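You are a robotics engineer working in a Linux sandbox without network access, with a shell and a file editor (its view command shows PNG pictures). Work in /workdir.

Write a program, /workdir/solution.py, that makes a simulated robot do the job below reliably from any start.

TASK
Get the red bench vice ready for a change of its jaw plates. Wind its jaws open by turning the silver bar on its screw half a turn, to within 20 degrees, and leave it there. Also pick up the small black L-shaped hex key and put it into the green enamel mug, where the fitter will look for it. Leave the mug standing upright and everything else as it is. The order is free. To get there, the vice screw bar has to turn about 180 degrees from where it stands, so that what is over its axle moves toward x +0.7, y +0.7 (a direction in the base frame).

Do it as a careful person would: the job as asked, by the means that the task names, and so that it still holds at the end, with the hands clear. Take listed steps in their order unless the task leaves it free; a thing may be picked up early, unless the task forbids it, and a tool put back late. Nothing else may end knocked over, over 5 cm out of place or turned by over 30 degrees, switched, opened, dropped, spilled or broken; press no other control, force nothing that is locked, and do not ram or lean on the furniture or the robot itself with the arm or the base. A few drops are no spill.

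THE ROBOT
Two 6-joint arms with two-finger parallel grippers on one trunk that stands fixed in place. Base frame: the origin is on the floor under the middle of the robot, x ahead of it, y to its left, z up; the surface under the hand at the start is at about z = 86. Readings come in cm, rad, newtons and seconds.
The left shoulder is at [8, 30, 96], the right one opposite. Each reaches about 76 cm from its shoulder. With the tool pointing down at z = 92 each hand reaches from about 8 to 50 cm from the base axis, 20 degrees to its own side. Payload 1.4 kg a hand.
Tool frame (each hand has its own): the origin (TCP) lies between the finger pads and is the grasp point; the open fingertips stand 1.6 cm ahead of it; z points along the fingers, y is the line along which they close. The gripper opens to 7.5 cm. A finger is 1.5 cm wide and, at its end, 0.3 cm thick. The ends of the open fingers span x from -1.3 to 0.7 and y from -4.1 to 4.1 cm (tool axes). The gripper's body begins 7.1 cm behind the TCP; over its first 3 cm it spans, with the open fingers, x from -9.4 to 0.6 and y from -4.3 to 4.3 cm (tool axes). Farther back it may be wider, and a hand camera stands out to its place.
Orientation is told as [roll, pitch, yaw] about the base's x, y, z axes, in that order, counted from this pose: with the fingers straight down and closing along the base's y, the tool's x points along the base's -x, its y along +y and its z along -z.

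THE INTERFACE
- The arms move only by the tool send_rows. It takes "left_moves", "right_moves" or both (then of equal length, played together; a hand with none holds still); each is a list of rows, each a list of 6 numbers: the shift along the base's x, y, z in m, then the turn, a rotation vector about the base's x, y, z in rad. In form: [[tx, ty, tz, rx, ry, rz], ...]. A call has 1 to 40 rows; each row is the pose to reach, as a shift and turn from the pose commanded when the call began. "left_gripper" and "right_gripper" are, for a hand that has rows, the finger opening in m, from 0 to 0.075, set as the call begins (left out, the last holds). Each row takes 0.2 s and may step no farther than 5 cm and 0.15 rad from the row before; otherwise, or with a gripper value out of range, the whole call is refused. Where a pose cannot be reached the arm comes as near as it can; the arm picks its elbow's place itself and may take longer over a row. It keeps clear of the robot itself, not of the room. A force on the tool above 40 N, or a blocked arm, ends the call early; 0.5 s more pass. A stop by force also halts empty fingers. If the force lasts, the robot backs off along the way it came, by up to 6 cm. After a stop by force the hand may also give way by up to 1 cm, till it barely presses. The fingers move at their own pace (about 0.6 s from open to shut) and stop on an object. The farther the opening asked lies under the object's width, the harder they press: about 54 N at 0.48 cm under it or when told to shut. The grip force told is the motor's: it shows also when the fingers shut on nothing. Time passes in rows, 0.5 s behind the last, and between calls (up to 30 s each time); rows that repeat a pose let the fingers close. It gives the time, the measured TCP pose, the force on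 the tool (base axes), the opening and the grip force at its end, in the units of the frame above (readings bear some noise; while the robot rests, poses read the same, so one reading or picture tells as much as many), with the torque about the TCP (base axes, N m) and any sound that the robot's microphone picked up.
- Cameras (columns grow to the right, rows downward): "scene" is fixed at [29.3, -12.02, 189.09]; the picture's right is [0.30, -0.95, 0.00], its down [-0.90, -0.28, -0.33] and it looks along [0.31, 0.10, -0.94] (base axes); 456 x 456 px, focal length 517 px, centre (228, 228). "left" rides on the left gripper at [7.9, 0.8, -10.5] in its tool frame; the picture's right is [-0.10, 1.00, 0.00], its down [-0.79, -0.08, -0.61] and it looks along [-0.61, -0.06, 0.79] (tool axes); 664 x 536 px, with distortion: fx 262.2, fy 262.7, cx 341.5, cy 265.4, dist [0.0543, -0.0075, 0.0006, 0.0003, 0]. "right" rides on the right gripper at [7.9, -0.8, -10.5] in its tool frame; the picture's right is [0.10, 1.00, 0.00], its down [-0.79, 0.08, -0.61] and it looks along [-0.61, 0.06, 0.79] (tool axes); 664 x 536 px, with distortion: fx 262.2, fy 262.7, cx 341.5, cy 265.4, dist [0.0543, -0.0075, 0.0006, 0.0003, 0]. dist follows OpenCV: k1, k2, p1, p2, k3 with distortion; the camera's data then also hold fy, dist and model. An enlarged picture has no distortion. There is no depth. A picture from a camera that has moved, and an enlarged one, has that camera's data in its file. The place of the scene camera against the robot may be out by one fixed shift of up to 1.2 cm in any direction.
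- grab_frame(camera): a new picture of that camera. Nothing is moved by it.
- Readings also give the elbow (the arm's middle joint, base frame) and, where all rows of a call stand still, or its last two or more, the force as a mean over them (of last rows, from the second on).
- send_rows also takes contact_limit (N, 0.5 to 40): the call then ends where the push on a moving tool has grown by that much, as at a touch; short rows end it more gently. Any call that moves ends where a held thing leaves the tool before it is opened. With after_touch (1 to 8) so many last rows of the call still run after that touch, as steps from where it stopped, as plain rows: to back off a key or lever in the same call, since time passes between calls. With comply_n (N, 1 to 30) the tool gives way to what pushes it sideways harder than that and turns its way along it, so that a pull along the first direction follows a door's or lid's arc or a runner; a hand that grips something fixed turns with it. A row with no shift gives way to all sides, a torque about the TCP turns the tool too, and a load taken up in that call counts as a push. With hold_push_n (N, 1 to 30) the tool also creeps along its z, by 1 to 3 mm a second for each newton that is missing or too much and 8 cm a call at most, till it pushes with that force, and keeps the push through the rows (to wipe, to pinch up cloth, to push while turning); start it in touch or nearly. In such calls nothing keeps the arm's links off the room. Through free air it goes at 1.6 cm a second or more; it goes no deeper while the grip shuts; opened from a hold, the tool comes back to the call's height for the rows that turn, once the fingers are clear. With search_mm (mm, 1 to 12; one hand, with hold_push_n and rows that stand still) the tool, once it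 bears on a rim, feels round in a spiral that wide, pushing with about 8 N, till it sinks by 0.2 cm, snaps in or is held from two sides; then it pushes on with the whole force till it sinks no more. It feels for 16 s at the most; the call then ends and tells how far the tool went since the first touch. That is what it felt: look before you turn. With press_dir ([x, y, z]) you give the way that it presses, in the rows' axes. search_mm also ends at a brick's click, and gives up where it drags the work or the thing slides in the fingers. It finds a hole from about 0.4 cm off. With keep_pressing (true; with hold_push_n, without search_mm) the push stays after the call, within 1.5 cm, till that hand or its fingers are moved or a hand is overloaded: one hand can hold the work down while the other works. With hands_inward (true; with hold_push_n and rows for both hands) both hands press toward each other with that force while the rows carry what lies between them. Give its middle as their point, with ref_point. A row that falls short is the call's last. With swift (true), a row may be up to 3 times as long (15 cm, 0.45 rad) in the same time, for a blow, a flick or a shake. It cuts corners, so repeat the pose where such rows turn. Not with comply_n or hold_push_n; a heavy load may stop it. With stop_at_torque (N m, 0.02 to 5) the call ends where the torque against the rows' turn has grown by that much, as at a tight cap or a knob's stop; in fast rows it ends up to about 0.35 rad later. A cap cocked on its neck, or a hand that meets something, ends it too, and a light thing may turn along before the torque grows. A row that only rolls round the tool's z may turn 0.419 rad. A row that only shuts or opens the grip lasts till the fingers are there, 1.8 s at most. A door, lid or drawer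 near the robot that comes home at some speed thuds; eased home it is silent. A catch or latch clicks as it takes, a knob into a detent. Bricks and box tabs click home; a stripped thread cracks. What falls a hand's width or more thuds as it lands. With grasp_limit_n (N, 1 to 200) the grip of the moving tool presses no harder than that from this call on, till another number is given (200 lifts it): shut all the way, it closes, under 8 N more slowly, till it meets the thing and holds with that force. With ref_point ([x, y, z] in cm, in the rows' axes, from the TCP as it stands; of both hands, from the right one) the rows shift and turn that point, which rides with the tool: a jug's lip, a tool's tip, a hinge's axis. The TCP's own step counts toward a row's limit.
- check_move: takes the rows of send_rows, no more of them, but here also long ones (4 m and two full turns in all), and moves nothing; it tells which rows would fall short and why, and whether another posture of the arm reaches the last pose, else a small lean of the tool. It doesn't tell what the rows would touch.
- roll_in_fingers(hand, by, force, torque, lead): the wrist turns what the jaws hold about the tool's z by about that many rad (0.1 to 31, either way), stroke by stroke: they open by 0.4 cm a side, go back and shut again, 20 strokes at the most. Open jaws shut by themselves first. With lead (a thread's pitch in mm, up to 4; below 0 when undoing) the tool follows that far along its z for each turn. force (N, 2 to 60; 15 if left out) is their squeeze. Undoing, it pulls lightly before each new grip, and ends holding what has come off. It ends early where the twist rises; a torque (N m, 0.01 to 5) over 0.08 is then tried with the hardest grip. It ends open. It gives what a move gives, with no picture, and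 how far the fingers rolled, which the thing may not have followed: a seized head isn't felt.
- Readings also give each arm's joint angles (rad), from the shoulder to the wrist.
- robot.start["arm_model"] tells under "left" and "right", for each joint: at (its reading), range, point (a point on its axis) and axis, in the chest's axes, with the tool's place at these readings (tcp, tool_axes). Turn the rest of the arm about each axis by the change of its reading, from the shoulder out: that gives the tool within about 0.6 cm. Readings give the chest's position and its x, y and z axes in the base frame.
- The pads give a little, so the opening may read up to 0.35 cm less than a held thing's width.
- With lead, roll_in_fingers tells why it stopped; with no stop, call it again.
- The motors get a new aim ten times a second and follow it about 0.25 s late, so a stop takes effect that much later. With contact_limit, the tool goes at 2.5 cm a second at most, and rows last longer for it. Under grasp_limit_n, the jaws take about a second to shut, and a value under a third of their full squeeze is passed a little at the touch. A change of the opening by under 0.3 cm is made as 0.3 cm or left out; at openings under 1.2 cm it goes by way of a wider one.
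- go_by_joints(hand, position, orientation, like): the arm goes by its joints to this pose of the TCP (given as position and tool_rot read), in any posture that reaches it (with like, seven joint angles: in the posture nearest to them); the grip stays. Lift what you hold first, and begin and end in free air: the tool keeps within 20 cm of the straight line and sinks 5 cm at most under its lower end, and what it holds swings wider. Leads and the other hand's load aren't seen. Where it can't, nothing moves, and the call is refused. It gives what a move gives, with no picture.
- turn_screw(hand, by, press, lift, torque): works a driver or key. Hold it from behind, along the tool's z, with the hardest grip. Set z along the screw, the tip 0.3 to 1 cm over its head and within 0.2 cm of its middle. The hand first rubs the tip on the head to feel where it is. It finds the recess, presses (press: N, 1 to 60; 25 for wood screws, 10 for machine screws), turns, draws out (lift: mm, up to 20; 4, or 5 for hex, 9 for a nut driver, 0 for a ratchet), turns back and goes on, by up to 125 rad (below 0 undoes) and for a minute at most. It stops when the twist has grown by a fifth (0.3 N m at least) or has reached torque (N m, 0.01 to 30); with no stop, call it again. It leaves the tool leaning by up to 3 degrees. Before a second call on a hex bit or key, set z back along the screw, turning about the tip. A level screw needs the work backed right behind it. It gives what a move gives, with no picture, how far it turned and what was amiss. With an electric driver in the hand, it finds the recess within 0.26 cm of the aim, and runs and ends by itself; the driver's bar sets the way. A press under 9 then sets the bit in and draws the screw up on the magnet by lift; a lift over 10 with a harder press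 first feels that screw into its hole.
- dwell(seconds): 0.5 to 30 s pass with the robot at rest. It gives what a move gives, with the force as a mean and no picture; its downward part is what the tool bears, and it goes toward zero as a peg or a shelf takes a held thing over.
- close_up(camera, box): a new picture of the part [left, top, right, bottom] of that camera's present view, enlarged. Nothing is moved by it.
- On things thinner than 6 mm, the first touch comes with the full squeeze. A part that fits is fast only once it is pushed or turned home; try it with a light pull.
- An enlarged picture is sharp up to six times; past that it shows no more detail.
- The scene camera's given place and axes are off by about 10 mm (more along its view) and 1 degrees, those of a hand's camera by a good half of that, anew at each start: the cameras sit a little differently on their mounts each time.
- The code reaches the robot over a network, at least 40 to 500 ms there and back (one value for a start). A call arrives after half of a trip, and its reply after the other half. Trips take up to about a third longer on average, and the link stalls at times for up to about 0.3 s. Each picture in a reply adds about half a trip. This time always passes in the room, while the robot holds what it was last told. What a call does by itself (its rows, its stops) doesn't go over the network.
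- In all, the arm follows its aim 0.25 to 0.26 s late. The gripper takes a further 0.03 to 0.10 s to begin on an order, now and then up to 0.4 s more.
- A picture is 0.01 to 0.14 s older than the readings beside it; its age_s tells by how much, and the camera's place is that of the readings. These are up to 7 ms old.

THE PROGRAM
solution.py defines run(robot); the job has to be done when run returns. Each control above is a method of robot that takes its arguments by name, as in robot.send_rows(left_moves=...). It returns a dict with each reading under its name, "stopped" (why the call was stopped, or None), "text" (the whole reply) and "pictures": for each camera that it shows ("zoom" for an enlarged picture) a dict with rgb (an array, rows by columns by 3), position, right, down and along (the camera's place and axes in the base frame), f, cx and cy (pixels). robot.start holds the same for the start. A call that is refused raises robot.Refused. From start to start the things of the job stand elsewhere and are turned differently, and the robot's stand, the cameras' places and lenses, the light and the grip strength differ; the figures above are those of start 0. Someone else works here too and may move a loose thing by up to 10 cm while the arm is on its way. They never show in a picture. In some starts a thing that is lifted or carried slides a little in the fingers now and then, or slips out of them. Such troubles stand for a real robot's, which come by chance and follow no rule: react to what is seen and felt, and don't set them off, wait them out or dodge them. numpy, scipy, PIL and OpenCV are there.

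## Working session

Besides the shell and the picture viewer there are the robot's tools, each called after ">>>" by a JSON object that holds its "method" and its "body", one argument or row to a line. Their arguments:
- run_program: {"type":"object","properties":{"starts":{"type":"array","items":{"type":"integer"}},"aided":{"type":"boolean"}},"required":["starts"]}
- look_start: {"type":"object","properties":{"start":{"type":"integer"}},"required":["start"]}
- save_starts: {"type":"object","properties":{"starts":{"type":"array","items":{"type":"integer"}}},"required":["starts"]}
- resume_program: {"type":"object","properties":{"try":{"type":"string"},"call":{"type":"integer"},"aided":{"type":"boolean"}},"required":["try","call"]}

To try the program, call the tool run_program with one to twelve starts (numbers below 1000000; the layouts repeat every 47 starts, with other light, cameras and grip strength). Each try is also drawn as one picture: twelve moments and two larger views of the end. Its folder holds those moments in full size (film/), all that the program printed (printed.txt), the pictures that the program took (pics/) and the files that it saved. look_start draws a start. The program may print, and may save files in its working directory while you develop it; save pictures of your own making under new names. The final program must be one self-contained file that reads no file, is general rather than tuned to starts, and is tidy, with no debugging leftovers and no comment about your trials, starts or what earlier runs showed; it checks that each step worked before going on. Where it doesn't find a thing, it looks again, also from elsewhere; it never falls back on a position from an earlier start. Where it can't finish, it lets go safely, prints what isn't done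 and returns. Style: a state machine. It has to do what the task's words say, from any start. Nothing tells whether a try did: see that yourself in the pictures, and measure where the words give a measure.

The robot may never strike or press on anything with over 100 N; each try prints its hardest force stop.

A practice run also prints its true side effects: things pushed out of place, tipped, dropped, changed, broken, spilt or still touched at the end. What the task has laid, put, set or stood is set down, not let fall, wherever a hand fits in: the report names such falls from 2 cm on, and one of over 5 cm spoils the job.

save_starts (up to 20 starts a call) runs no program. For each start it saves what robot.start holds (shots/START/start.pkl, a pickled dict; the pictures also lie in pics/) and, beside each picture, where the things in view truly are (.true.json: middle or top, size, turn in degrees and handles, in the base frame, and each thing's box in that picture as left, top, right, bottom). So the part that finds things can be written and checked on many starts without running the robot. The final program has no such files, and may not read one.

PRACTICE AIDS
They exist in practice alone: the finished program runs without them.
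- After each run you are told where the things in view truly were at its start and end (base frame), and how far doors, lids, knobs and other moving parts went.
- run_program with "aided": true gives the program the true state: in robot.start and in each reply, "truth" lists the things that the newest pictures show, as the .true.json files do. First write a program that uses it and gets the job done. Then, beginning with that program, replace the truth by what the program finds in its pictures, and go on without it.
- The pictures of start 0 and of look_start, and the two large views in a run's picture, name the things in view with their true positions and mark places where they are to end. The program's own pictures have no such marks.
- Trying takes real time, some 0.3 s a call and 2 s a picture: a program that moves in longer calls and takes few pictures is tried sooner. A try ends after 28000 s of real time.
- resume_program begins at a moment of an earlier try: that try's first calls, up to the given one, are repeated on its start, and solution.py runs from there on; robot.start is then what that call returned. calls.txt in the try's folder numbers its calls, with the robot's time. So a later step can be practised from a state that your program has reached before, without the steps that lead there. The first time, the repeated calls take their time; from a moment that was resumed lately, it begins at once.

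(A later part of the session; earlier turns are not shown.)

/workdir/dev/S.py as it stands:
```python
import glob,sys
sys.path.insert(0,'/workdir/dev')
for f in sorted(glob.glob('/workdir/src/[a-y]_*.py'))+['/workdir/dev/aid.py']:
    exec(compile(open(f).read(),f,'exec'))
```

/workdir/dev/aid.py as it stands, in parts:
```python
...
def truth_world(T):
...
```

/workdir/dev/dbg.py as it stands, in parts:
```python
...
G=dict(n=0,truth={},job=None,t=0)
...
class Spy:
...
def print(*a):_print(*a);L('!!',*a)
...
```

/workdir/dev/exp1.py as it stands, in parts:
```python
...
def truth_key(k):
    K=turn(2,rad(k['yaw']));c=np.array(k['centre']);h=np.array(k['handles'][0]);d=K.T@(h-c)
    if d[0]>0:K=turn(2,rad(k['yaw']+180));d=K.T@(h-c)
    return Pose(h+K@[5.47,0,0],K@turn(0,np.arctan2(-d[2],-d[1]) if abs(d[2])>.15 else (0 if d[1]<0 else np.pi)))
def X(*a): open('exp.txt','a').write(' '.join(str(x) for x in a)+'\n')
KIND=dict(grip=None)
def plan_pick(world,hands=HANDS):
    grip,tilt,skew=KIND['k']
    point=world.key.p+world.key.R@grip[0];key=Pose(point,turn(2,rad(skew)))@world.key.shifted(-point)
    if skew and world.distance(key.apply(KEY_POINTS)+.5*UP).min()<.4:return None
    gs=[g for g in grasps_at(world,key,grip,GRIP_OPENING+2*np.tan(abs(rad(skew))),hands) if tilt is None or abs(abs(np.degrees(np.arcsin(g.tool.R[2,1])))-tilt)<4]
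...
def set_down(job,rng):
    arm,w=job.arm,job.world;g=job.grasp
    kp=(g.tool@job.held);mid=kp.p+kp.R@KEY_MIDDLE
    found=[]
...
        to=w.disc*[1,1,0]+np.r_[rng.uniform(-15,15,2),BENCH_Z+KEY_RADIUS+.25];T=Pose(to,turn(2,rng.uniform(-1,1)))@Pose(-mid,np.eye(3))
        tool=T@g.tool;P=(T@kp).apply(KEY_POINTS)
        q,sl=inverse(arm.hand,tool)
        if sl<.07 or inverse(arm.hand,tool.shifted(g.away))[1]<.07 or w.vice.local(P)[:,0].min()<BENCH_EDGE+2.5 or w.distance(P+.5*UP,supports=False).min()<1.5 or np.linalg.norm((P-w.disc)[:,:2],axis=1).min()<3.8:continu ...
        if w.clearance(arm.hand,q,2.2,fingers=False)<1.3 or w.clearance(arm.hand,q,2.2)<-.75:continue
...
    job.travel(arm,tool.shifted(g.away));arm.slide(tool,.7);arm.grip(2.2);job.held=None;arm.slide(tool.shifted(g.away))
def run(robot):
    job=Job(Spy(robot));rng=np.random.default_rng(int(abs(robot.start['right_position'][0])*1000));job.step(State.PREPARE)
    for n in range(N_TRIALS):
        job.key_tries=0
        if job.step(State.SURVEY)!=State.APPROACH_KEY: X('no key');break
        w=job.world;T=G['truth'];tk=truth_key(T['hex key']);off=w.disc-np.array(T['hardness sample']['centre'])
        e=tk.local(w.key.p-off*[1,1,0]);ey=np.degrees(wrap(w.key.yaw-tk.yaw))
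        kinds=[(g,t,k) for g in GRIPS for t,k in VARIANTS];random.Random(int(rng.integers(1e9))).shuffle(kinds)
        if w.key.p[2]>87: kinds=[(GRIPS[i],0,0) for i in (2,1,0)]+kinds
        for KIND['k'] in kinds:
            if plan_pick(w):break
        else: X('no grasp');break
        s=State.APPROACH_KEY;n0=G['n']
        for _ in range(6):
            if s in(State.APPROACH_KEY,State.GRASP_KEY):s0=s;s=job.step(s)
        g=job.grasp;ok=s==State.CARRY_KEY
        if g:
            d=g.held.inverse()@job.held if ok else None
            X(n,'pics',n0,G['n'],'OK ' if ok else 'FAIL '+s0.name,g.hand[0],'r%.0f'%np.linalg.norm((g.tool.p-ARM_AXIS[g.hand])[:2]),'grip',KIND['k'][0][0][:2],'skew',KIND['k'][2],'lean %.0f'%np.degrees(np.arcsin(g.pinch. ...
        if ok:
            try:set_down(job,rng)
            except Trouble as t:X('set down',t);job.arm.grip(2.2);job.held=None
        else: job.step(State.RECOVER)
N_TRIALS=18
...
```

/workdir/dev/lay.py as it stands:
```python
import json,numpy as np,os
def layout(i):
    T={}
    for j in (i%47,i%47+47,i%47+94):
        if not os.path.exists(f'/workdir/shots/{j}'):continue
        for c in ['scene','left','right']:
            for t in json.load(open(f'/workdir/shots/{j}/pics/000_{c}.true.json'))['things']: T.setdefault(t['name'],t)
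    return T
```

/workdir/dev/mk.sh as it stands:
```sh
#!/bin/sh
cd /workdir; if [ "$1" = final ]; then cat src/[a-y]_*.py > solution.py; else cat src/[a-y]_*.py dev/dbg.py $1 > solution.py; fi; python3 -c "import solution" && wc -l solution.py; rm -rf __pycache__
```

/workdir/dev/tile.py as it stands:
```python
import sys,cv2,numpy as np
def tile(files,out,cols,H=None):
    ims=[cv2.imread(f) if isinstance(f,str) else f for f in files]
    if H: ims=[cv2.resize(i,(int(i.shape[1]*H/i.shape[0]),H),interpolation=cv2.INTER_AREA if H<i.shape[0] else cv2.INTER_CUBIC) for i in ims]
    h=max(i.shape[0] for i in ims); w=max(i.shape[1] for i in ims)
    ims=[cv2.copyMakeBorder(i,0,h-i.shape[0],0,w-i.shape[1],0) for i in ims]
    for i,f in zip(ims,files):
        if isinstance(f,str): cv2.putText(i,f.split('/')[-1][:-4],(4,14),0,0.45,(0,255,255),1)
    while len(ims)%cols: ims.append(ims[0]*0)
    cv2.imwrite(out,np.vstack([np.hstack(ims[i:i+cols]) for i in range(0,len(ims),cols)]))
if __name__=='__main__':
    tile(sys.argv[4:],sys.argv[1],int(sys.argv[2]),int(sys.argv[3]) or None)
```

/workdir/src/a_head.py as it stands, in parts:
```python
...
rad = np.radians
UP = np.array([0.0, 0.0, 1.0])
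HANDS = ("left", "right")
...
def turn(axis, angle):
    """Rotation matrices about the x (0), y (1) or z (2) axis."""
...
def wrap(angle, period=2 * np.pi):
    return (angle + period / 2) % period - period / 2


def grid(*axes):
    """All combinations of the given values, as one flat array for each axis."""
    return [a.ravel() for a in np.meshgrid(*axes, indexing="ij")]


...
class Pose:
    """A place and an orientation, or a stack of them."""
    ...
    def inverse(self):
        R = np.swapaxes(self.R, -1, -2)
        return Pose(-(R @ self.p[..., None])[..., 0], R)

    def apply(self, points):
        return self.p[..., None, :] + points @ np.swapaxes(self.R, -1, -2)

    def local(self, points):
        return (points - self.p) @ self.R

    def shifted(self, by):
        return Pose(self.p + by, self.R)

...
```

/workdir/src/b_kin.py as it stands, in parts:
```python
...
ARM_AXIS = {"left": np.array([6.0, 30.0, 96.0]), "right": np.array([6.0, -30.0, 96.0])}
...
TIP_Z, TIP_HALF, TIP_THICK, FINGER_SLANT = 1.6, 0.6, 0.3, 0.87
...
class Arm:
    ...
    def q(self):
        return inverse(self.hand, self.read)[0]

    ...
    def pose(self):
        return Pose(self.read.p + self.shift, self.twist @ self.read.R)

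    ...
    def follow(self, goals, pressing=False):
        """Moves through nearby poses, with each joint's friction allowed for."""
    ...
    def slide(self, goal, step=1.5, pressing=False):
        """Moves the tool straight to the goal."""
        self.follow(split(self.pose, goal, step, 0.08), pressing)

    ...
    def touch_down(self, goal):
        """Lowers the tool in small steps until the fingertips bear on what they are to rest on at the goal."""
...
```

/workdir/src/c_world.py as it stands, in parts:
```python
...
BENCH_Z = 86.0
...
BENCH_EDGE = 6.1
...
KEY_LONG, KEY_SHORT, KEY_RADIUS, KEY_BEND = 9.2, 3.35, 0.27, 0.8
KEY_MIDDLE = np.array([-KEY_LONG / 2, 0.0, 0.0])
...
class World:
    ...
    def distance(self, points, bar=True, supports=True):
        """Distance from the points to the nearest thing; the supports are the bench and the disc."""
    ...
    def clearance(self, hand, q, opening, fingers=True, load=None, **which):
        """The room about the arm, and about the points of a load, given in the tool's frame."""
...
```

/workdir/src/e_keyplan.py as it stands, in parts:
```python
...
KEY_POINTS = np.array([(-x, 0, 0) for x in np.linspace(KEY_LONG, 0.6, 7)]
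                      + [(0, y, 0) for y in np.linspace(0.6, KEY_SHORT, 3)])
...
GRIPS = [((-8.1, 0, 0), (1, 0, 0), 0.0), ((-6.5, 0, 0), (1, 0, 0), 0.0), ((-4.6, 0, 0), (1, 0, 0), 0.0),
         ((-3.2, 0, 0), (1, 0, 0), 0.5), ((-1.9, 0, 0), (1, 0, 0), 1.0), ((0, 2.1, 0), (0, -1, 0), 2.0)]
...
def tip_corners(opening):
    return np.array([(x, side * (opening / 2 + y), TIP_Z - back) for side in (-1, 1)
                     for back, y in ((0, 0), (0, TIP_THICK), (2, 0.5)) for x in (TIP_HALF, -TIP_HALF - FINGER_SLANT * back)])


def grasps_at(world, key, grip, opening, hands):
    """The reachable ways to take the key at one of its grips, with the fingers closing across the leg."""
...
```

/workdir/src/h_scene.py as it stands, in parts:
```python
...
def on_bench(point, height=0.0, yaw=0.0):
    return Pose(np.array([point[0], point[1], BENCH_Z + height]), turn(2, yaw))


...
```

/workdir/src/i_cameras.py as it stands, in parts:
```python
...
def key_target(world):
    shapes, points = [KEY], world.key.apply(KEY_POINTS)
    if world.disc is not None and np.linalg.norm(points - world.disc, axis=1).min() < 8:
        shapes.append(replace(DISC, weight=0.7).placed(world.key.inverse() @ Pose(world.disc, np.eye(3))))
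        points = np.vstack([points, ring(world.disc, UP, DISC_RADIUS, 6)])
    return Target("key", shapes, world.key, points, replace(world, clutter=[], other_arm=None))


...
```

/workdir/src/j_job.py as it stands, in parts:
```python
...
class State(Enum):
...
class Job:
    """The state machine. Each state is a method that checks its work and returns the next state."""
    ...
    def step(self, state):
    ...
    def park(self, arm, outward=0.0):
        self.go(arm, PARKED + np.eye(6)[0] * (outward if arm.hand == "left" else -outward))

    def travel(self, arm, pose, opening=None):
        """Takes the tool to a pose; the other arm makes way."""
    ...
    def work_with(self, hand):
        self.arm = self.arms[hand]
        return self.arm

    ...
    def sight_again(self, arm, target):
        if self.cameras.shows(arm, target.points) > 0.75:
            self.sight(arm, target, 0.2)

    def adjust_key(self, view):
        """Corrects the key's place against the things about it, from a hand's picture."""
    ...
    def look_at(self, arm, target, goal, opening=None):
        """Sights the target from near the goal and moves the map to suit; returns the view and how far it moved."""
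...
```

```bash
cd /workdir/runs; cat 019*/exp.txt
```

```text
0 pics 4 12 OK  r r50 grip (-4.6, 0) tilt 0 skew 0 lean 22 bite 0.25 w 0.42 scene err [0. 0.] 0 pinch [-4.6  0.  -0. ] rot [0. 0. 0.]
1 pics 16 22 OK  r r50 grip (-4.6, 0) tilt 0 skew -20 lean 15 bite 0.25 w 0.45 scene err [0.1 0.3] 0 pinch [-4.6  0.  -0. ] rot [0. 0. 0.]
2 pics 26 32 OK  r r52 grip (0, 2.1) tilt 0 skew 20 lean 30 bite 0.20 w 0.38 scene err [0.1 0.3] 0 pinch [ 0.   2.4 -0.1] rot [ 3.  3. -0.]
3 pics 36 42 OK  r r56 grip (0, 2.1) tilt 0 skew 0 lean 30 bite 0.25 w 0.42 scene err [ 0.5 -0.3] 2 pinch [0.  1.7 0.2] rot [9. 1. 0.]
4 pics 46 51 OK  r r54 grip (-1.9, 0) tilt 0 skew 20 lean -30 bite 0.25 w 0.48 scene err [ 0.3 -0.5] 1 pinch [-1.6  0.1  0.1] rot [ 3. -2. -1.]
5 pics 57 63 OK  r r56 grip (-4.6, 0) tilt 0 skew 0 lean -30 bite 0.25 w 0.45 scene err [-0.1  0.1] 4 pinch [-5.1 -0.   0.1] rot [ 3. -7.  1.]
6 pics 67 73 OK  r r51 grip (-6.5, 0) tilt 0 skew 0 lean -23 bite 0.25 w 0.45 scene err [-0.2 -0.2] 0 pinch [-6.9 -0.   0.1] rot [ 1.  1. -1.]
7 pics 77 83 OK  r r54 grip (-6.5, 0) tilt 0 skew 20 lean -30 bite 0.25 w 0.45 scene err [-0.2 -0.3] 1 pinch [-6.5 -0.   0. ] rot [5. 1. 0.]
8 pics 87 93 OK  r r51 grip (-4.6, 0) tilt 0 skew 0 lean -22 bite 0.25 w 0.45 scene err [-0.3 -0.2] 1 pinch [-4.4  0.   0.1] rot [13.  1. -0.]
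9 pics 97 103 OK  r r56 grip (-8.1, 0) tilt 0 skew -20 lean -30 bite 0.25 w 0.42 scene err [-0.2 -0.3] 1 pinch [-8.9 -0.  -0. ] rot [-7.  1. -2.]
10 pics 107 113 OK  r r54 grip (-6.5, 0) tilt 0 skew 0 lean -30 bite 0.25 w 0.45 scene err [-0.3 -0.2] 1 pinch [-6.4 -0.   0.1] rot [-10.   0.  -1.]
11 pics 117 122 OK  r r50 grip (-1.9, 0) tilt 0 skew 20 lean -22 bite 0.25 w 0.48 scene err [-0.2 -0.4] 1 pinch [-2.3 -0.  -0. ] rot [  2. -12.   0.]
12 pics 126 132 OK  r r51 grip (-4.6, 0) tilt 0 skew 0 lean -22 bite 0.25 w 0.48 scene err [-0.2 -0.2] 1 pinch [-4.6 -0.   0. ] rot [ -1. -13.   1.]
13 pics 136 142 OK  r r49 grip (0, 2.1) tilt 0 skew -20 lean -15 bite 0.25 w 0.42 scene err [-0.2 -0.3] 0 pinch [-0.   2.2  0.1] rot [-16.   2.   1.]
14 pics 146 152 OK  r r51 grip (-4.6, 0) tilt 0 skew -20 lean -23 bite 0.25 w 0.42 scene err [-0.2 -0.3] 1 pinch [-5.1  0.1  0.1] rot [29. -1. -0.]
15 pics 156 162 OK  r r52 grip (-3.2, 0) tilt 0 skew 0 lean -22 bite 0.25 w 0.48 scene err [-0.1 -0.3] 1 pinch [-3.6  0.  -0. ] rot [ 2.  5. -1.]
16 pics 166 171 OK  r r51 grip (-1.9, 0) tilt 0 skew 20 lean -30 bite 0.25 w 0.48 scene err [-0.2 -0.2] 1 pinch [-2.3 -0.  -0.1] rot [ 2. -8. -0.]
17 pics 175 181 OK  r r57 grip (-1.9, 0) tilt 0 skew 0 lean -30 bite 0.25 w 0.48 scene err [-0.4 -0.5] 0 pinch [-2.6  0.  -0.1] rot [-0. -3.  1.]
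18 pics 185 191 OK  r r52 grip (0, 2.1) tilt 0 skew 0 lean -30 bite 0.25 w 0.42 scene err [-0.3 -0.3] -3 pinch [-0.   2.3 -0. ] rot [-1. -1. -0.]
19 pics 201 207 OK  r r53 grip (-3.2, 0) tilt 0 skew 0 lean -37 bite 0.25 w 0.45 scene err [-0.2  0.2] 1 pinch [-4.2 -0.   0.2] rot [ 0.  2. -1.]
20 pics 209 215 OK  r r55 grip (-8.1, 0) tilt 0 skew 0 lean -30 bite 0.25 w 0.42 scene err [-0.2 -0.3] 0 pinch [-8.1 -0.   0.1] rot [ 1.  4. -1.]
21 pics 219 225 OK  r r49 grip (0, 2.1) tilt 0 skew 0 lean -38 bite 0.25 w 0.45 scene err [-0.2 -0.3] 1 pinch [-0.   1.9  0.2] rot [-8. -1. -0.]
22 pics 229 235 OK  r r51 grip (-4.6, 0) tilt 0 skew 0 lean -22 bite 0.25 w 0.45 scene err [-0.6 -0.4] 0 pinch [-4.5  0.   0.1] rot [13.  1. -0.]
23 pics 239 245 OK  r r56 grip (-8.1, 0) tilt 0 skew 20 lean -30 bite 0.25 w 0.42 scene err [-0.1 -0.4] 1 pinch [-8.3  0.  -0. ] rot [16.  3.  1.]
0 pics 4 12 OK  r r47 grip (-4.6, 0) tilt 0 skew 0 lean 22 bite 0.25 w 0.40 scene err [-0.2 -0.1] -1 pinch [-4.6  0.  -0. ] rot [0. 0. 0.]
1 pics 16 19 OK  r r56 grip (-3.2, 0) tilt 0 skew -20 lean 37 bite 0.25 w 0.36 scene err [ 0.3 -0.4] -0 pinch [-3.3  0.   0.2] rot [-6. -1. -1.]
2 pics 23 29 OK  r r53 grip (-3.2, 0) tilt 0 skew 0 lean 30 bite 0.25 w 0.46 scene err [0.3 0.4] 0 pinch [-2.9  0.   0. ] rot [ 8.  1. -0.]
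3 pics 33 39 OK  r r54 grip (-1.9, 0) tilt 0 skew 0 lean 30 bite 0.25 w 0.46 scene err [-0.1 -0. ] -0 pinch [-2.1  0.   0.1] rot [ 3. -2. -0.]
4 pics 43 49 OK  r r52 grip (0, 2.1) tilt 0 skew -20 lean -38 bite 0.25 w 0.40 scene err [0.3 0. ] 1 pinch [-0.   1.8  0.3] rot [18. -0. -0.]
5 pics 53 59 OK  r r49 grip (-4.6, 0) tilt 0 skew 20 lean 15 bite 0.25 w 0.40 scene err [-0.1  0. ] 0 pinch [-4.6  0.  -0. ] rot [0. 0. 0.]
6 pics 63 69 OK  r r44 grip (-4.6, 0) tilt 0 skew 0 lean 8 bite 0.25 w 0.40 scene err [ 0.3 -0.4] 0 pinch [-4.6  0.  -0. ] rot [0. 0. 0.]
7 pics 73 77 OK  r r43 grip (-1.9, 0) tilt 0 skew 0 lean 8 bite 0.25 w 0.49 scene err [ 0.  -0.1] -0 pinch [-1.6  0.1  0.1] rot [ 1.  1. -1.]
8 pics 81 84 OK  r r43 grip (-3.2, 0) tilt 0 skew 0 lean 7 bite 0.25 w 0.46 scene err [-0.  -0.4] 0 pinch [-3.2  0.   0. ] rot [0. 0. 0.]
9 pics 94 100 OK  r r39 grip (0, 2.1) tilt 0 skew 0 lean 0 bite 0.25 w 0.43 scene err [ 0.2 -0.6] -4 pinch [-0.  2. -0.] rot [ 1.  0. -0.]
10 pics 110 116 OK  r r35 grip (-6.5, 0) tilt 0 skew 0 lean -0 bite 0.25 w 0.43 scene err [ 0.  -0.1] 0 pinch [-6.5  0.   0. ] rot [0. 0. 0.]
11 pics 120 125 OK  r r45 grip (-3.2, 0) tilt 0 skew -20 lean 8 bite 0.25 w 0.46 scene err [-0. -0.] 0 pinch [-3.2  0.  -0. ] rot [0. 0. 0.]
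12 pics 129 135 OK  r r47 grip (0, 2.1) tilt 0 skew 0 lean 15 bite 0.20 w 0.43 scene err [ 0.3 -0.4] 0 pinch [-0.   2.4 -0.2] rot [6. 1. 1.]
13 pics 145 150 OK  r r34 grip (-6.5, 0) tilt 0 skew 20 lean 0 bite 0.25 w 0.40 scene err [ 0.1 -0. ] 1 pinch [-6.5  0.  -0. ] rot [0. 0. 0.]
14 pics 154 160 OK  r r36 grip (-8.1, 0) tilt 0 skew 0 lean 0 bite 0.25 w 0.43 scene err [-0.1 -0.6] -4 pinch [-8.1 -0.   0. ] rot [0. 0. 0.]
15 pics 164 168 OK  r r41 grip (-6.5, 0) tilt 0 skew -20 lean 0 bite 0.25 w 0.43 scene err [-0.1 -0.4] 1 pinch [-6.5  0.  -0. ] rot [0. 0. 0.]
16 pics 172 175 OK  r r38 grip (-8.1, 0) tilt 0 skew 20 lean -0 bite 0.25 w 0.43 scene err [ 0.  -0.1] -0 pinch [-8.1  0.   0. ] rot [0. 0. 0.]
17 pics 179 185 OK  r r37 grip (-6.5, 0) tilt 0 skew 0 lean 0 bite 0.25 w 0.43 scene err [-0. -0.] 0 pinch [-6.5  0.   0. ] rot [0. 0. 0.]
18 pics 189 193 OK  r r39 grip (-6.5, 0) tilt 0 skew 20 lean 0 bite 0.25 w 0.40 scene err [-0.  -0.4] 1 pinch [-6.5 -0.   0. ] rot [0. 0. 0.]
19 pics 197 200 OK  r r42 grip (-4.6, 0) tilt 0 skew 0 lean 8 bite 0.25 w 0.46 scene err [-0.1 -0. ] 1 pinch [-4.6  0.  -0. ] rot [0. 0. 0.]
20 pics 204 210 OK  r r42 grip (-6.5, 0) tilt 0 skew 0 lean -0 bite 0.25 w 0.43 scene err [-0.  -0.1] 0 pinch [-6.5  0.   0. ] rot [0. 0. 0.]
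21 pics 214 217 OK  r r40 grip (-8.1, 0) tilt 0 skew 20 lean 7 bite 0.30 w 0.43 scene err [ 0.4 -0.4] 0 pinch [-9.2  0.   0.1] rot [-5. -9.  1.]
22 pics 221 224 OK  r r44 grip (-6.5, 0) tilt 0 skew 0 lean -0 bite 0.25 w 0.43 scene err [-0.1 -0.1] 0 pinch [-6.5  0.   0. ] rot [0. 0. 0.]
23 pics 228 231 OK  r r37 grip (-8.1, 0) tilt 0 skew -20 lean 7 bite 0.30 w 0.43 scene err [ 0.3 -0.3] -2 pinch [-8.1 -0.   0. ] rot [0. 0. 0.]
```

```bash
cd /workdir && python3 - <<'E'
s=open('dev/exp1.py').read()
s=s.replace("    return min(gs,key=lambda g:g.cost,default=None)","    return min(gs,key=lambda g:g.cost+(2*abs(abs(g.pinch.R[2,0])-.75) if g.pinch.R[2,0]*0==0 else 0),default=None)")
s=s.replace("""    for _ in range(3000):""","""    found=[]
    for _ in range(4000):""")
s=s.replace("""        break
    else: tool=g.tool.shifted(.3*UP)
""","""        found.append(tool)
        if len(found)>=4:break
    tool=max(found,key=lambda t:np.linalg.norm((t.p-ARM_AXIS[arm.hand])[:2])) if found else g.tool.shifted(.3*UP)
""")
s=s.replace("sl<.1 or inverse(arm.hand,tool.shifted(g.away))[1]<.1","sl<.07 or inverse(arm.hand,tool.shifted(g.away))[1]<.07")
s=s.replace("rng.uniform(-13,13,2)","rng.uniform(-15,15,2)")
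s=s.replace("VARIANTS=[(0,0),(0,0),(10,0),(20,0),(30,0),(0,20),(0,-20)]","VARIANTS=[(0,0),(0,20),(0,-20),(0,35),(0,-35)]")
s=s.replace("N_TRIALS=24","N_TRIALS=18")
s=s.replace("'scene err',e[:2].round(1),'%.0f'%ey,","").replace("'tilt',KIND['k'][1],","").replace("'bite %.2f'%g.bite,","")
open('dev/exp1.py','w').write(s)
E
dev/mk.sh dev/exp1.py
```

```text
1744 solution.py
```

>>> {"method": "run_program", "body": {
  "starts": [14,23],
  "aided": true
}}

```text
start 14: the program ran to its end; ended at 657 s after 512 calls; force stops 0; side effects: none; picture: runs/020_start14/film.png
truly, at the start (base frame, cm): vice screw bar middle [68.6, 9.2, 90.6], turned to 0.0 degrees (shut 0.0, open 200.0); hex key middle [61.9, -13.7, 87.0], turned -51.0 degrees; mug top [75.0, -22.6, 86.4], turned 110.0 degrees; shop rag middle [61.9, -36.4, 86.3], its own corners [[52.0, -38.5, 86.1], [52.5, -38.9, 86.3], [52.6, -38.6, 86.4], [52.6, -38.0, 86.6]], 27% lying open; hardness sample middle [61.9, -13.8, 86.7], turned -45.0 degrees; enamel mug middle [74.5, -21.2, 90.0], turned 110.0 degrees; drills drawer middle [72.0, -22.5, 73.1], slid to 0.0 (shut 0.0, open 41.6); vice jaw middle [73.9, 3.9, 93.0], slid to 0.0 (shut 0.0, open 8.0); clamps drawer middle [26.0, -68.4, 73.1], slid to 0.0 (shut 0.0, open 41.6)
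truly, at the end (base frame, cm): vice screw bar middle [68.6, 9.2, 90.6], turned to 0.0 degrees (shut 0.0, open 200.0); hex key middle [64.5, -22.5, 86.2], turned 21.0 degrees; mug top [75.0, -22.6, 86.4], turned 110.0 degrees; shop rag middle [61.9, -36.4, 86.3], its own corners [[52.0, -38.5, 86.1], [52.5, -38.9, 86.3], [52.6, -38.6, 86.4], [52.6, -38.0, 86.6]], 27% lying open; hardness sample middle [62.2, -13.4, 86.7], turned -47.0 degrees; enamel mug middle [74.5, -21.2, 90.0], turned 110.0 degrees; drills drawer middle [72.0, -22.5, 73.1], slid to 0.0 (shut 0.0, open 41.6); vice jaw middle [73.9, 3.9, 93.0], slid to 0.0 (shut 0.0, open 8.0); hardened punch middle [95.1, -17.3, 88.5], turned -45.0 degrees; swarf-coated parallel middle [32.2, -57.6, 87.2], turned -131.0 degrees; hammer middle [83.8, -55.5, 87.6], turned -125.0 degrees
truly, parts that move: vice screw bar turns from 0 (shut) to 200 (open) degrees: 0 at the start, 0 to 0 on the way, 0 at the end; drills drawer slides from 0 (shut) to 416 (open) mm: 0 at the start, 0 to 0 on the way, 0 at the end; vice jaw slides from 0 (shut) to 80 (open) mm: 0 at the start, 0 to 0 on the way, 0 at the end; clamps drawer slides from 0 (shut) to 416 (open) mm: 0 at the start, 0 to 0 on the way, 0 at the end
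GRASP_KEY: the key is not where it was seen before
GRASP_KEY: the key is not where it was seen before
GRASP_KEY: the key is not where it was seen before
GRASP_KEY: the key is not in the fingers
GRASP_KEY: the key is not in the fingers
GRASP_KEY: the key is not in the fingers

start 23: the program ran to its end; ended at 346 s after 231 calls; force stops 0; side effects: none; picture: runs/020_start23/film.png
truly, at the start (base frame, cm): vice screw bar middle [47.0, 15.0, 90.6], turned to 0.0 degrees (shut 0.0, open 200.0); hex key middle [57.1, -5.9, 87.0], turned -6.0 degrees; mug top [74.1, 4.8, 86.4], turned -153.0 degrees; vice jaw middle [54.5, 15.0, 93.0], slid to 0.0 (shut 0.0, open 8.0); hardness sample middle [57.1, -6.0, 86.7], turned 0.0 degrees; swarf-coated parallel middle [61.5, -58.0, 87.2], turned -94.0 degrees; shop rag middle [74.5, -22.0, 86.3], its own corners [[69.0, -30.4, 86.1], [69.6, -30.4, 86.3], [69.6, -30.1, 86.4], [69.1, -29.7, 86.6]], 27% lying open; swarf-coated parallel middle [68.5, -58.0, 87.2], turned -86.0 degrees; enamel mug middle [72.8, 4.1, 90.0], turned -153.0 degrees; drills drawer middle [71.8, -5.0, 73.1], slid to 0.0 (shut 0.0, open 41.6)
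truly, at the end (base frame, cm): vice screw bar middle [47.0, 15.0, 90.6], turned to 0.0 degrees (shut 0.0, open 200.0); hex key middle [73.2, -6.5, 86.2], turned 9.0 degrees; mug top [74.1, 4.8, 86.4], turned -153.0 degrees; vice jaw middle [54.5, 15.0, 93.0], slid to 0.0 (shut 0.0, open 8.0); hardness sample middle [57.2, -5.9, 86.7], turned 0.0 degrees
truly, parts that move: vice screw bar turns from 0 (shut) to 200 (open) degrees: 0 at the start, 0 to 0 on the way, 0 at the end; vice jaw slides from 0 (shut) to 80 (open) mm: 0 at the start, 0 to 0 on the way, 0 at the end; drills drawer slides from 0 (shut) to 416 (open) mm: 0 at the start, 0 to 0 on the way, 0 at the end
GRASP_KEY: the key is not in the fingers
```

```bash
cd /workdir/runs; cat 020*/exp.txt
```

```text
0 pics 4 9 FAIL GRASP_KEY l r69 grip (-4.6, 0) skew 0 lean 60 w 2.18
1 pics 11 15 FAIL GRASP_KEY l r69 grip (-4.6, 0) skew 0 lean 60 w 2.18
2 pics 17 22 FAIL GRASP_KEY l r70 grip (-4.6, 0) skew 0 lean 60 w 2.18
3 pics 24 30 OK  l r70 grip (-4.6, 0) skew 0 lean 68 w 0.41 pinch [-4.8 -0.2  0.4] rot [-3. -8. -3.]
4 pics 34 40 OK  r r50 grip (-6.5, 0) skew 0 lean 45 w 0.44 pinch [-6.5  0.   0. ] rot [0. 0. 0.]
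5 pics 44 50 OK  r r53 grip (-8.1, 0) skew 0 lean 30 w 0.42 pinch [-8.1  0.  -0. ] rot [0. 0. 0.]
6 pics 52 58 OK  r r59 grip (-3.2, 0) skew 20 lean 38 w 0.42 pinch [-2.9 -0.   0.2] rot [ 2. 19.  0.]
7 pics 60 66 OK  r r60 grip (-4.6, 0) skew 0 lean 38 w 0.46 pinch [-4.6  0.  -0. ] rot [0. 0. 0.]
8 pics 70 75 FAIL GRASP_KEY r r58 grip (-3.2, 0) skew -35 lean 45 w 0.00
9 pics 79 85 OK  r r55 grip (-8.1, 0) skew -20 lean 53 w 0.38 pinch [-8.  -0.1  0.1] rot [-5. 11.  2.]
10 pics 89 97 OK  r r55 grip (-3.2, 0) skew 0 lean 37 w 0.46 pinch [-2.9  0.   0.3] rot [-5. -1. -1.]
11 pics 101 107 OK  r r58 grip (-1.9, 0) skew -35 lean 45 w 0.36 pinch [-1.8 -0.   0.4] rot [-7.  0. -0.]
set down the right arm was stopped: stopped in row 5 (right hand): the held thing left the tool; the commanded pose is now the measured one
12 pics 111 117 OK  r r56 grip (-4.6, 0) skew -20 lean 45 w 0.40 pinch [-4.8 -0.  -0. ] rot [-6. -7. -1.]
13 pics 119 125 OK  r r59 grip (-3.2, 0) skew 0 lean 37 w 0.47 pinch [-3.3 -0.  -0.4] rot [-0. -2. -0.]
14 pics 129 134 FAIL GRASP_KEY r r57 grip (-6.5, 0) skew -35 lean 45 w 0.00
15 pics 138 144 OK  r r55 grip (-8.1, 0) skew 0 lean 45 w 0.43 pinch [-8.1  0.   0. ] rot [0. 0. 0.]
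16 pics 146 152 OK  r r62 grip (-6.5, 0) skew 0 lean 45 w 0.46 pinch [-6.8 -0.   0.1] rot [-1. -6.  0.]
17 pics 156 161 FAIL GRASP_KEY r r53 grip (-8.1, 0) skew 35 lean 30 w 0.00
0 pics 4 12 OK  r r54 grip (-4.6, 0) skew 0 lean 45 w 0.42 pinch [-4.6 -0.   0. ] rot [0. 0. 0.]
1 pics 16 22 OK  r r60 grip (-6.5, 0) skew 0 lean 45 w 0.45 pinch [-6.5  0.  -0. ] rot [0. 0. 0.]
2 pics 26 32 OK  r r62 grip (-8.1, 0) skew 0 lean 45 w 0.42 pinch [-8.1  0.  -0. ] rot [0. 0. 0.]
3 pics 36 42 OK  r r62 grip (-3.2, 0) skew 0 lean 45 w 0.45 pinch [-3.4  0.   0.1] rot [-2. -1. -0.]
4 pics 56 62 OK  r r64 grip (-4.6, 0) skew 0 lean 45 w 0.45 pinch [-4.6  0.  -0. ] rot [0. 0. 0.]
5 pics 66 71 FAIL GRASP_KEY r r62 grip (-6.5, 0) skew 20 lean 45 w 0.00
no grasp
```

```bash
cd /workdir/runs; grep -A3 "fit \(7\|8\|9\|28\|29\|73\|74\|75\) " 020_start14/log.txt | grep "fit\|!!" | cut -c1-130 | sort -u -k2,2n; grep "fit \(6[7-9]\|7[01]\) " 020_start23/log.txt | cut -c1-130; python3 ../dev/tile.py /tmp/a.jpg 3 400 020_start14/o0{07,09,29,75}.jpg 020_start14/o134.jpg 020_start23/o071.jpg; tail -12 020_start23/moves.txt | head -0; grep -B12 -m1 -A0 " w 0.00" 020_start23/moves.txt
```

```text
!! GRASP_KEY: the key is not where it was seen before
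   fit 7 sight q [0.67 0.75] sh [0.89 0.81] s 0.63 d [-0.06  0.42 -0.08] [-0.4 -1.4  1.2] prior 0.4
   fit 8 adjust_key q [0.64] sh [0.9] s 0.60 d [ 0.04 -0.03  0.  ] [-0.1  0.   0.6] prior 0.3
   fit 9 sight q [0.07 0.61] sh [1. 1.] s 0.29 d [ 0.08 -0.16 -0.  ] [-0.  -0.  -0.1] prior 0.5
   fit 28 sight q [0.44 0.54] sh [1. 1.] s 0.47 d [-0.07 -0.11 -0.16] [ 1.8  1.4 -0.7] prior 0.4
   fit 29 sight q [0.41 0.59] sh [1. 1.] s 0.46 d [ 0.13 -0.04  0.11] [-0.8 -2.8 -0.1] prior 0.4
   fit 30 measure_hold q [0.71] sh [0.83] s 0.63 d [ 0.31  0.01 -0.43] [-3.1 -8.6  0.3] prior 0.6
   fit 73 sight q [0.9] sh [1.] s 0.89 d [-0.03 -0.25 -0.13] [-0.2 -0.4 -0.6] prior 0.4
   fit 74 sight q [0.92] sh [0.95] s 0.89 d [ 0.27 -0.23  0.41] [ 0.4 -0.8  0.2] prior 0.4
   fit 75 sight q [0.91] sh [1.] s 0.91 d [ 0.06 -0.08  0.03] [ 0.3 -0.1  0.3] prior 0.4
   fit 67 sight q [0.85] sh [1.] s 0.84 d [ 0.07 -0.11  0.02] [ 0.2 -0.6  0.3] prior 0.7
   fit 68 adjust_key q [0.85] sh [1.] s 0.84 d [0.01 0.1  0.  ] [ 0.   0.1 -2.1] prior 0.3
   fit 69 sight q [0.7] sh [0.92] s 0.61 d [0.11 0.49 1.03] [ 1.7 -2.5  0.9] prior 0.4
   fit 70 sight q [0.67] sh [1.] s 0.66 d [ 0.12 -0.03 -0.03] [ 0.4 -1.2  0.9] prior 0.5
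   fit 71 sight q [0.69] sh [0.89] s 0.63 d [ 0.16 -0.26 -0.39] [-0.4 -0.2  0.7] prior 0.4
193 t293 r rows 15 last [39.23 17.09 -6.15] pos [ 64.21 -13.13  94.69] F [3.2 0.  1.8] w 2.97 
196 t296 r rows 1 last [ 0.23  0.22 -1.9 ] pos [ 64.16 -12.81  90.8 ] F [ 8.7  2.  -0.8] w 2.97 
199 t300 r rows 4 last [0.97 1.24 0.64] pos [ 65.3  -11.64  91.69] F [2.3 0.5 0. ] w 2.97 
202 t303 r rows 4 last [ 0.41 -0.68 -3.51] pos [ 65.84 -11.89  90.06] F [0.7 1.6 1.4] w 2.97 
205 t306 r rows 2 last [ 0.28  0.04 -1.5 ] pos [ 66.05 -11.86  88.54] F [5.6 1.7 1.4] w 2.97 
206 t307 r rows 2 last [-0.01 -0.   -0.3 ] pos [ 66.12 -11.82  88.34] F [-1.2  0.5  1.8] w 2.97 
207 t308 r rows 2 last [-0.01 -0.   -0.3 ] pos [ 66.09 -11.82  88.03] F [-1.1  0.8  2.5] w 2.97 
208 t310 r rows 2 last [-0.01 -0.   -0.3 ] pos [ 66.14 -11.88  87.71] F [-0.7  0.2  2.1] w 2.97 
209 t311 r rows 2 last [-0.01 -0.   -0.3 ] pos [ 66.18 -11.86  87.6 ] F [-0.5  0.2  1.1] w 2.97 
210 t312 r rows 2 last [-0.01 -0.   -0.3 ] pos [ 66.21 -11.87  87.28] F [3.3 0.5 4.3] w 2.94 
211 t313 r rows 2 last [-0.01 -0.   -0.3 ] pos [ 66.21 -11.87  87.26] F [3.9 1.2 4.4] w 2.94 
212 t314 r rows 2 last [-0.01 -0.   -0.3 ] pos [ 66.22 -11.87  87.24] F [5.6 1.3 6.3] w 2.94 
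213 t316 r rows 4 last [0. 0. 0.] pos [ 66.77 -12.5   87.2 ] F [3.7 0.  3.2] w 0.00 
```

View /tmp/a.jpg

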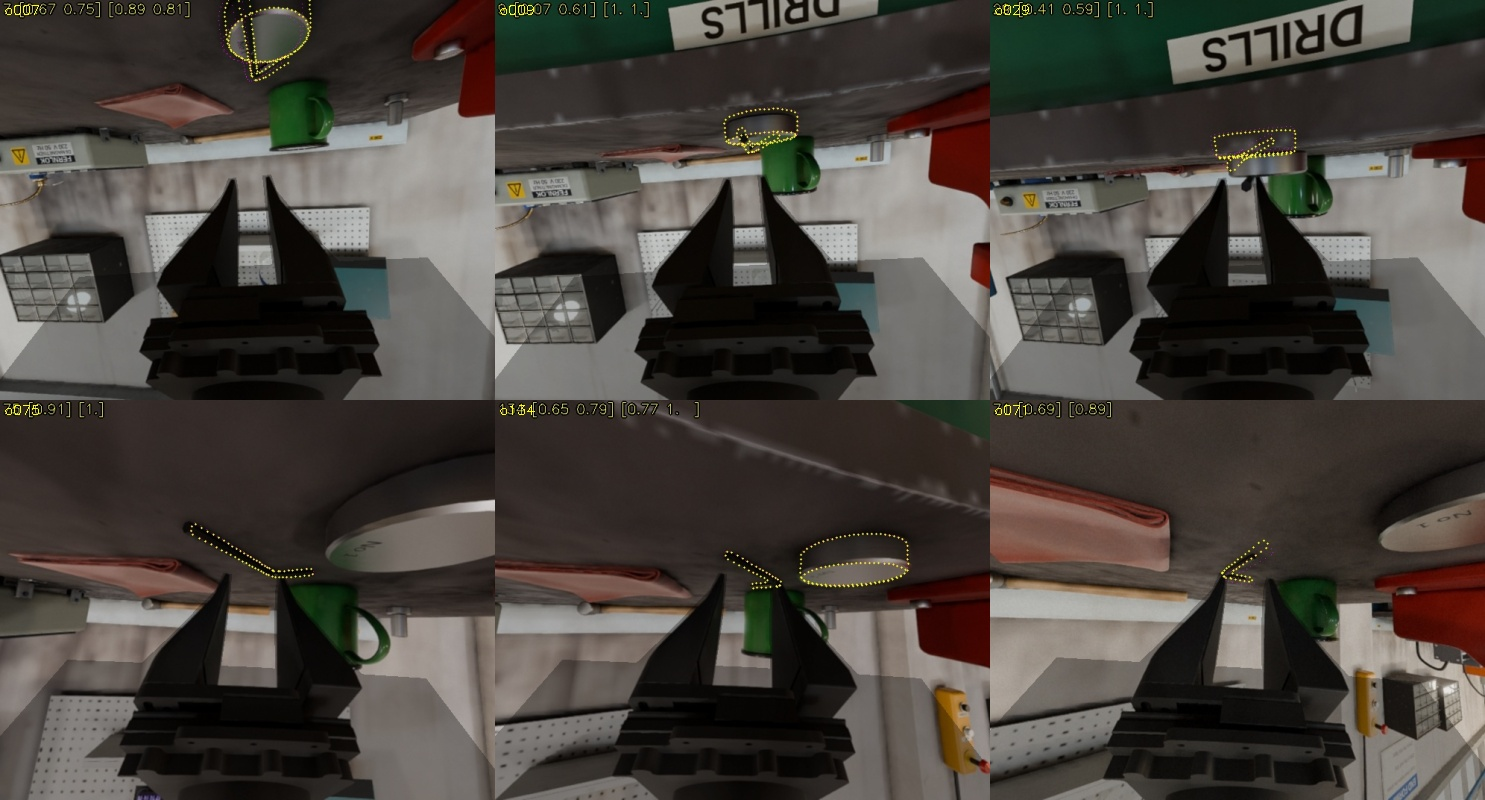

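```bash
cd /workdir && cat > dev/moved.py <<'E'
from S import *
from lay import layout
def moved_worlds(n,layouts=range(47),seed=0):
    for i in layouts:
        T=layout(i);w0=truth_world(T.values());rng=np.random.default_rng(i+100*seed)
        if w0.mug is None or w0.key is None: continue
        if 'hardened punch' in T: w0.clutter=[(on_bench(T['hardened punch']['centre']),np.array([1.8,1.8,6.]))]
        if 'shop rag' in T: w0.clutter.append((on_bench(T['shop rag']['centre'],0,w0.vice.yaw),np.array([7.,7,1.8])))
        k=0
        while k<n:
            a=rng.uniform(0,7);mid=w0.key.p+w0.key.R@KEY_MIDDLE
            to=np.r_[mid[:2]+rng.uniform(5,10)*np.array([np.cos(a),np.sin(a)]),BENCH_Z+KEY_RADIUS]
            key=Pose(to,turn(2,rad(rng.uniform(-20,20))))@w0.key.shifted(-mid);P=key.apply(KEY_POINTS)
            if w0.vice.local(P)[:,0].min()<BENCH_EDGE+.5 or w0.distance(P+.5*UP,supports=False).min()<.6 or np.linalg.norm((P-w0.disc)[:,:2],axis=1).min()<3.3:continue
            k+=1;yield i,replace(w0,key=key)
E
cat > dev/p5.py <<'E'
from moved import *
from collections import Counter
C=Counter();R=[]
for i,w in moved_worlds(5):
    def any_(sk):
        for grip in GRIPS:
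            for s in sk:
                point=w.key.p+w.key.R@grip[0];key=Pose(point,turn(2,rad(s)))@w.key.shifted(-point)
                if s and w.distance(key.apply(KEY_POINTS)+.5*UP).min()<.4:continue
                for g in grasps_at(w,key,grip,2.2+2*np.tan(abs(rad(s))),HANDS):return True
    r=min(np.linalg.norm((w.key.apply(KEY_POINTS)-ARM_AXIS[h])[:,:2],axis=1).min() for h in HANDS)
    k='plain' if any_([0]) else 'skew15' if any_([15,-15]) else 'drag'
    C[k]+=1
    if k!='plain':R.append('%d:%s%.0f'%(i,k[0],r))
print(C,*R)
E
cd dev; time python3 p5.py
```

```text
Traceback (most recent call last):
  File "/workdir/dev/p5.py", line 4, in <module>
    for i,w in moved_worlds(5):
               ~~~~~~~~~~~~^^^
  File "/workdir/dev/moved.py", line 14, in moved_worlds
    if w0.vice.local(P)[:,0].min()<BENCH_EDGE+.5 or w0.distance(P+.5*UP,supports=False).min()<.6 or np.linalg.norm((P-w0.disc)[:,:2],axis=1).min()<3.3:continue
                                                                                                                    ~^~~~~~~~
TypeError: unsupported operand type(s) for -: 'float' and 'NoneType'

real	0m14.904s
user	0m13.082s
sys	0m1.900s
```

```bash
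cd /workdir/dev && sed -i 's/if w0.mug is None or w0.key is None: continue/if w0.mug is None or w0.key is None or w0.disc is None: continue/' moved.py && time python3 p5.py
```

```text
Counter({'plain': 131, 'drag': 79}) 0:d65 1:d66 1:d68 1:d68 1:d67 1:d67 4:d64 4:d62 4:d59 5:d74 5:d64 5:d71 5:d74 5:d76 9:d71 9:d71 9:d76 9:d59 9:d73 11:d63 11:d65 11:d64 11:d67 11:d60 13:d68 13:d66 13:d67 14:d55 14:d62 16:d65 16:d65 17:d64 17:d64 17:d64 17:d64 17:d65 19:d57 19:d70 19:d73 19:d75 19:d57 20:d58 20:d66 20:d69 20:d55 20:d64 26:d71 26:d74 26:d71 29:d65 29:d56 29:d65 29:d60 29:d67 30:d69 30:d56 30:d68 30:d63 30:d62 31:d61 33:d55 33:d60 34:d56 36:d58 36:d61 36:d53 36:d69 36:d55 39:d60 39:d66 39:d67 39:d57 39:d72 44:d64 44:d65 44:d62 44:d69 44:d69 45:d56
real	0m18.509s
user	0m16.278s
sys	0m2.406s
```

```bash
cd /workdir/dev && cat > /tmp/t.py <<'E'
import sys;sys.path.insert(0,'/workdir/dev')
from moved import *
for i,w in moved_worlds(5,[14,1]):
    out=[]
    for s in (0,15,-15,30,-30):
        n=0
        for grip in GRIPS:
            point=w.key.p+w.key.R@grip[0];key=Pose(point,turn(2,rad(s)))@w.key.shifted(-point)
            n+=len(list(grasps_at(w,key,grip,2.2+2*np.tan(abs(rad(s))),HANDS)))
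        out.append((n,round(w.distance(key.apply(KEY_POINTS)+.5*UP).min(),2)))
    print(i,w.key.p,round(np.degrees(w.key.yaw)),w.disc,[(a,float(b)) for a,b in out])
E
python3 /tmp/t.py
```

```text
14 [ 56.88 -25.4   86.27] -68 [ 61.9 -13.8  87.4] [(24, -0.81), (77, -0.81), (3, -0.81), (51, -0.81), (24, -0.81)]
14 [ 69.3  -14.92  86.27] -52 [ 61.9 -13.8  87.4] [(5, -0.81), (12, -0.81), (0, -0.81), (14, -0.81), (0, -0.81)]
14 [ 62.63 -23.79  86.27] -65 [ 61.9 -13.8  87.4] [(0, -0.81), (22, -0.81), (0, -0.81), (18, -0.81), (0, -0.81)]
14 [ 68.13 -19.85  86.27] -70 [ 61.9 -13.8  87.4] [(0, -0.81), (0, -0.81), (0, -0.81), (4, -0.81), (0, -0.81)]
14 [ 65.6  -27.18  86.27] -37 [ 61.9 -13.8  87.4] [(19, -0.81), (15, -0.81), (22, -0.81), (11, -0.81), (0, -0.81)]
1 [72.36 10.6  86.27] 81 [64.2  4.  87.4] [(0, -0.72), (0, -0.72), (0, -0.72), (0, -0.72), (0, -0.72)]
1 [72.03  5.04 86.27] 86 [64.2  4.  87.4] [(0, -0.72), (0, -0.72), (0, -0.72), (0, -0.72), (0, -0.72)]
1 [74.45 10.03 86.27] 86 [64.2  4.  87.4] [(0, -0.72), (0, -0.72), (0, -0.72), (0, -0.72), (0, -0.72)]
1 [73.61 12.09 86.27] 86 [64.2  4.  87.4] [(0, -0.72), (0, -0.72), (0, -0.72), (0, -0.72), (0, -0.72)]
1 [73.45 10.42 86.27] 82 [64.2  4.  87.4] [(0, -0.72), (0, -0.72), (0, -0.72), (0, -0.72), (0, -0.72)]
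```

```bash
cd /workdir/dev && sed -i 's/        k=0$/        k=0;w0.key=Pose(w0.key.p,turn(2,w0.key.yaw)@turn(0,0 if w0.key.R[2,2]>0 else np.pi))/' moved.py && time python3 p5.py
```

```text
Counter({'plain': 151, 'drag': 40, 'skew15': 19}) 0:d65 1:d66 1:d67 1:d68 1:d67 1:d67 4:s64 5:d74 5:d64 5:d71 5:d74 5:d76 8:s49 9:d71 9:d71 9:d76 9:d59 9:d72 11:s64 11:s63 11:d67 13:d68 13:s66 13:s67 14:s62 16:d65 16:d65 17:s64 19:d70 19:d73 19:d75 20:s66 20:s69 26:d71 26:d74 26:d71 29:s65 29:s55 29:s65 29:d67 30:d68 30:d55 30:d67 30:s63 31:d61 33:d55 33:s60 34:s56 36:d58 36:d61 36:s53 36:d68 36:s55 39:d66 39:d67 39:d72 44:s64 44:d69 44:d69
real	0m37.695s
user	0m31.182s
sys	0m5.430s
```

```bash
cd /workdir && cat > dev/exp2.py <<'E'

# ---- drag experiments
DRAG_SPOTS=[((-7.3,0,0),(1,0,0)),((-3.6,0,0),(1,0,0)),((-1.2,0,0),(1,0,0)),((0,2.0,0),(0,1,0))]
def touches(world,hand):
    for spot,leg in DRAG_SPOTS:
        point,leg=world.key.p+world.key.R@spot,world.key.R@leg
        toward=point-ARM_AXIS[hand]
        heading,pitch,roll=grid(np.arctan2(toward[1],toward[0])+rad(np.arange(-45,46,15)),rad(np.arange(115,141,5)),rad([0,60,-60,90,-90]))
        R=turn(2,heading)@turn(1,pitch)@turn(2,roll);ahead=turn(2,heading)[...,0]
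        C=tip_corners(0.0);C=C[C[:,2]>1]@np.swapaxes(R,1,2)
        w=np.exp(-(C[...,2]-C[...,2].min(1,keepdims=True))/.1);low=(C*w[...,None]).sum(1)/w.sum(1)[:,None]
        tool=Pose(point+.4*ahead-low,R);q,sl=inverse(hand,tool);sl=np.minimum(sl,inverse(hand,tool.shifted(3*UP))[1])
        ok=np.flatnonzero((sl>.05)&(np.abs(ahead@leg)<.8))
        for i in ok[world.clearance(hand,q[ok],0.0,fingers=False)>1]:
            yield tool[i],ahead[i],spot,np.degrees(pitch[i])-90,np.degrees(roll[i]),ahead[i]@leg
def run(robot):
    job=Job(Spy(robot));rng=np.random.default_rng(int(abs(robot.start['right_position'][0])*1000));job.step(State.PREPARE)
    for n in range(N_TRIALS):
        job.key_tries=0
        if job.step(State.SURVEY)!=State.APPROACH_KEY: X('no key');break
        w=job.world;T=G['truth'];k0=truth_key(T['hex key'])
        if w.key.p[2]>87:
            KIND['k']=(GRIPS[1],0,0);s=State.APPROACH_KEY
            for _ in range(6):
                if s in(State.APPROACH_KEY,State.GRASP_KEY):s=job.step(s)
            set_down(job,rng);continue
        hand='right';opts=list(touches(w,hand));plan=None
        want=rng.choice([0,60,90,90])
        for _ in range(3000):
            tool,ahead,spot,pitch,roll,dot=opts[rng.integers(len(opts))]
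            if abs(abs(roll)-want)>1 and _<2000:continue
            a=rng.uniform(-1,1)*(1.0 if np.linalg.norm((tool.p-ARM_AXIS[hand])[:2])>57 else 3.1);by=turn(2,a)@(-ahead)*6;dy=rng.choice([0,0,-.5,.5])
            tip=tool.p+TIP_Z*tool.R[:,2];path=[Pose(tip+by*t,turn(2,dy*t))@Pose(-tip,np.eye(3)) for t in np.linspace(0,1,7)]
            P=np.vstack([(m@w.key).apply(KEY_POINTS) for m in path]);qs=[inverse(hand,m@tool) for m in path]
            if min(s for _,s in qs)<.05 or w.vice.local(P)[:,0].min()<BENCH_EDGE+3 or w.distance(P+.5*UP).min()<.7 or w.clearance(hand,np.array([q for q,_ in qs]),0.,fingers=False).min()<1:continue
            plan=1;break
        if not plan:X('no drag');break
        arm=job.work_with(hand);away=3*UP;n0=G['n']
        try:
            k1=w.key;view,_=job.look_at(arm,key_target(w),tool.shifted(away),0.0);job.adjust_key(view)
            tool=tool.shifted((w.key.p+w.key.R@spot-k1.p-k1.R@spot));target=key_target(w);tip=tool.p+TIP_Z*tool.R[:,2]
            path=[Pose(tip+by*t,turn(2,dy*t))@Pose(-tip,np.eye(3)) for t in np.linspace(0,1,7)]
            job.travel(arm,tool.shifted(away),0.0)
            for part in (.6,.3):
                job.sight_again(arm,target);arm.slide(tool.shifted(part*away),.7)
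            job.sight_again(arm,target)
            arm.touch_down(tool);ka=truth_key(tr(job.robot.grab_frame(camera=hand))) ;p0=arm.read.p
            arm.follow([(m@tool).shifted(-1.2*UP) for m in [path[0]]+path],pressing=True);p1=arm.read.p;F=G['reply'][hand+'_force']
            arm.slide(arm.pose.shifted(3*UP))
        except Trouble as t:X(n,t);job.step(State.RECOVER);continue
        job.park(arm);kb=truth_key(tr(job.robot.grab_frame(camera='scene')));S=lambda k:k.p+k.R@spot
        X(n,'pic',G['n'],'r%.0f'%np.linalg.norm((tool.p-ARM_AXIS[hand])[:2]),'spot',spot[:2],'pitch %.0f roll %.0f dot %.1f dir %.0f'%(pitch,roll,dot,np.degrees(a)),'| touch',(S(ka)-S(k0))[:2].round(1),'tool',(p1-p0).round(1),'key',(S(kb)-S(ka))[:2].round(1),'turn %.0f got %.0f'%(np.degrees(dy),np.degrees(wrap(kb.yaw-ka.yaw))),'Fz',F[2])
def tr(r): return next((t for t in r['truth'] if t['name']=='hex key'),G['truth']['hex key'])
N_TRIALS=22
E
dev/mk.sh "dev/exp1.py dev/exp2.py"
```

```text
1798 solution.py
```

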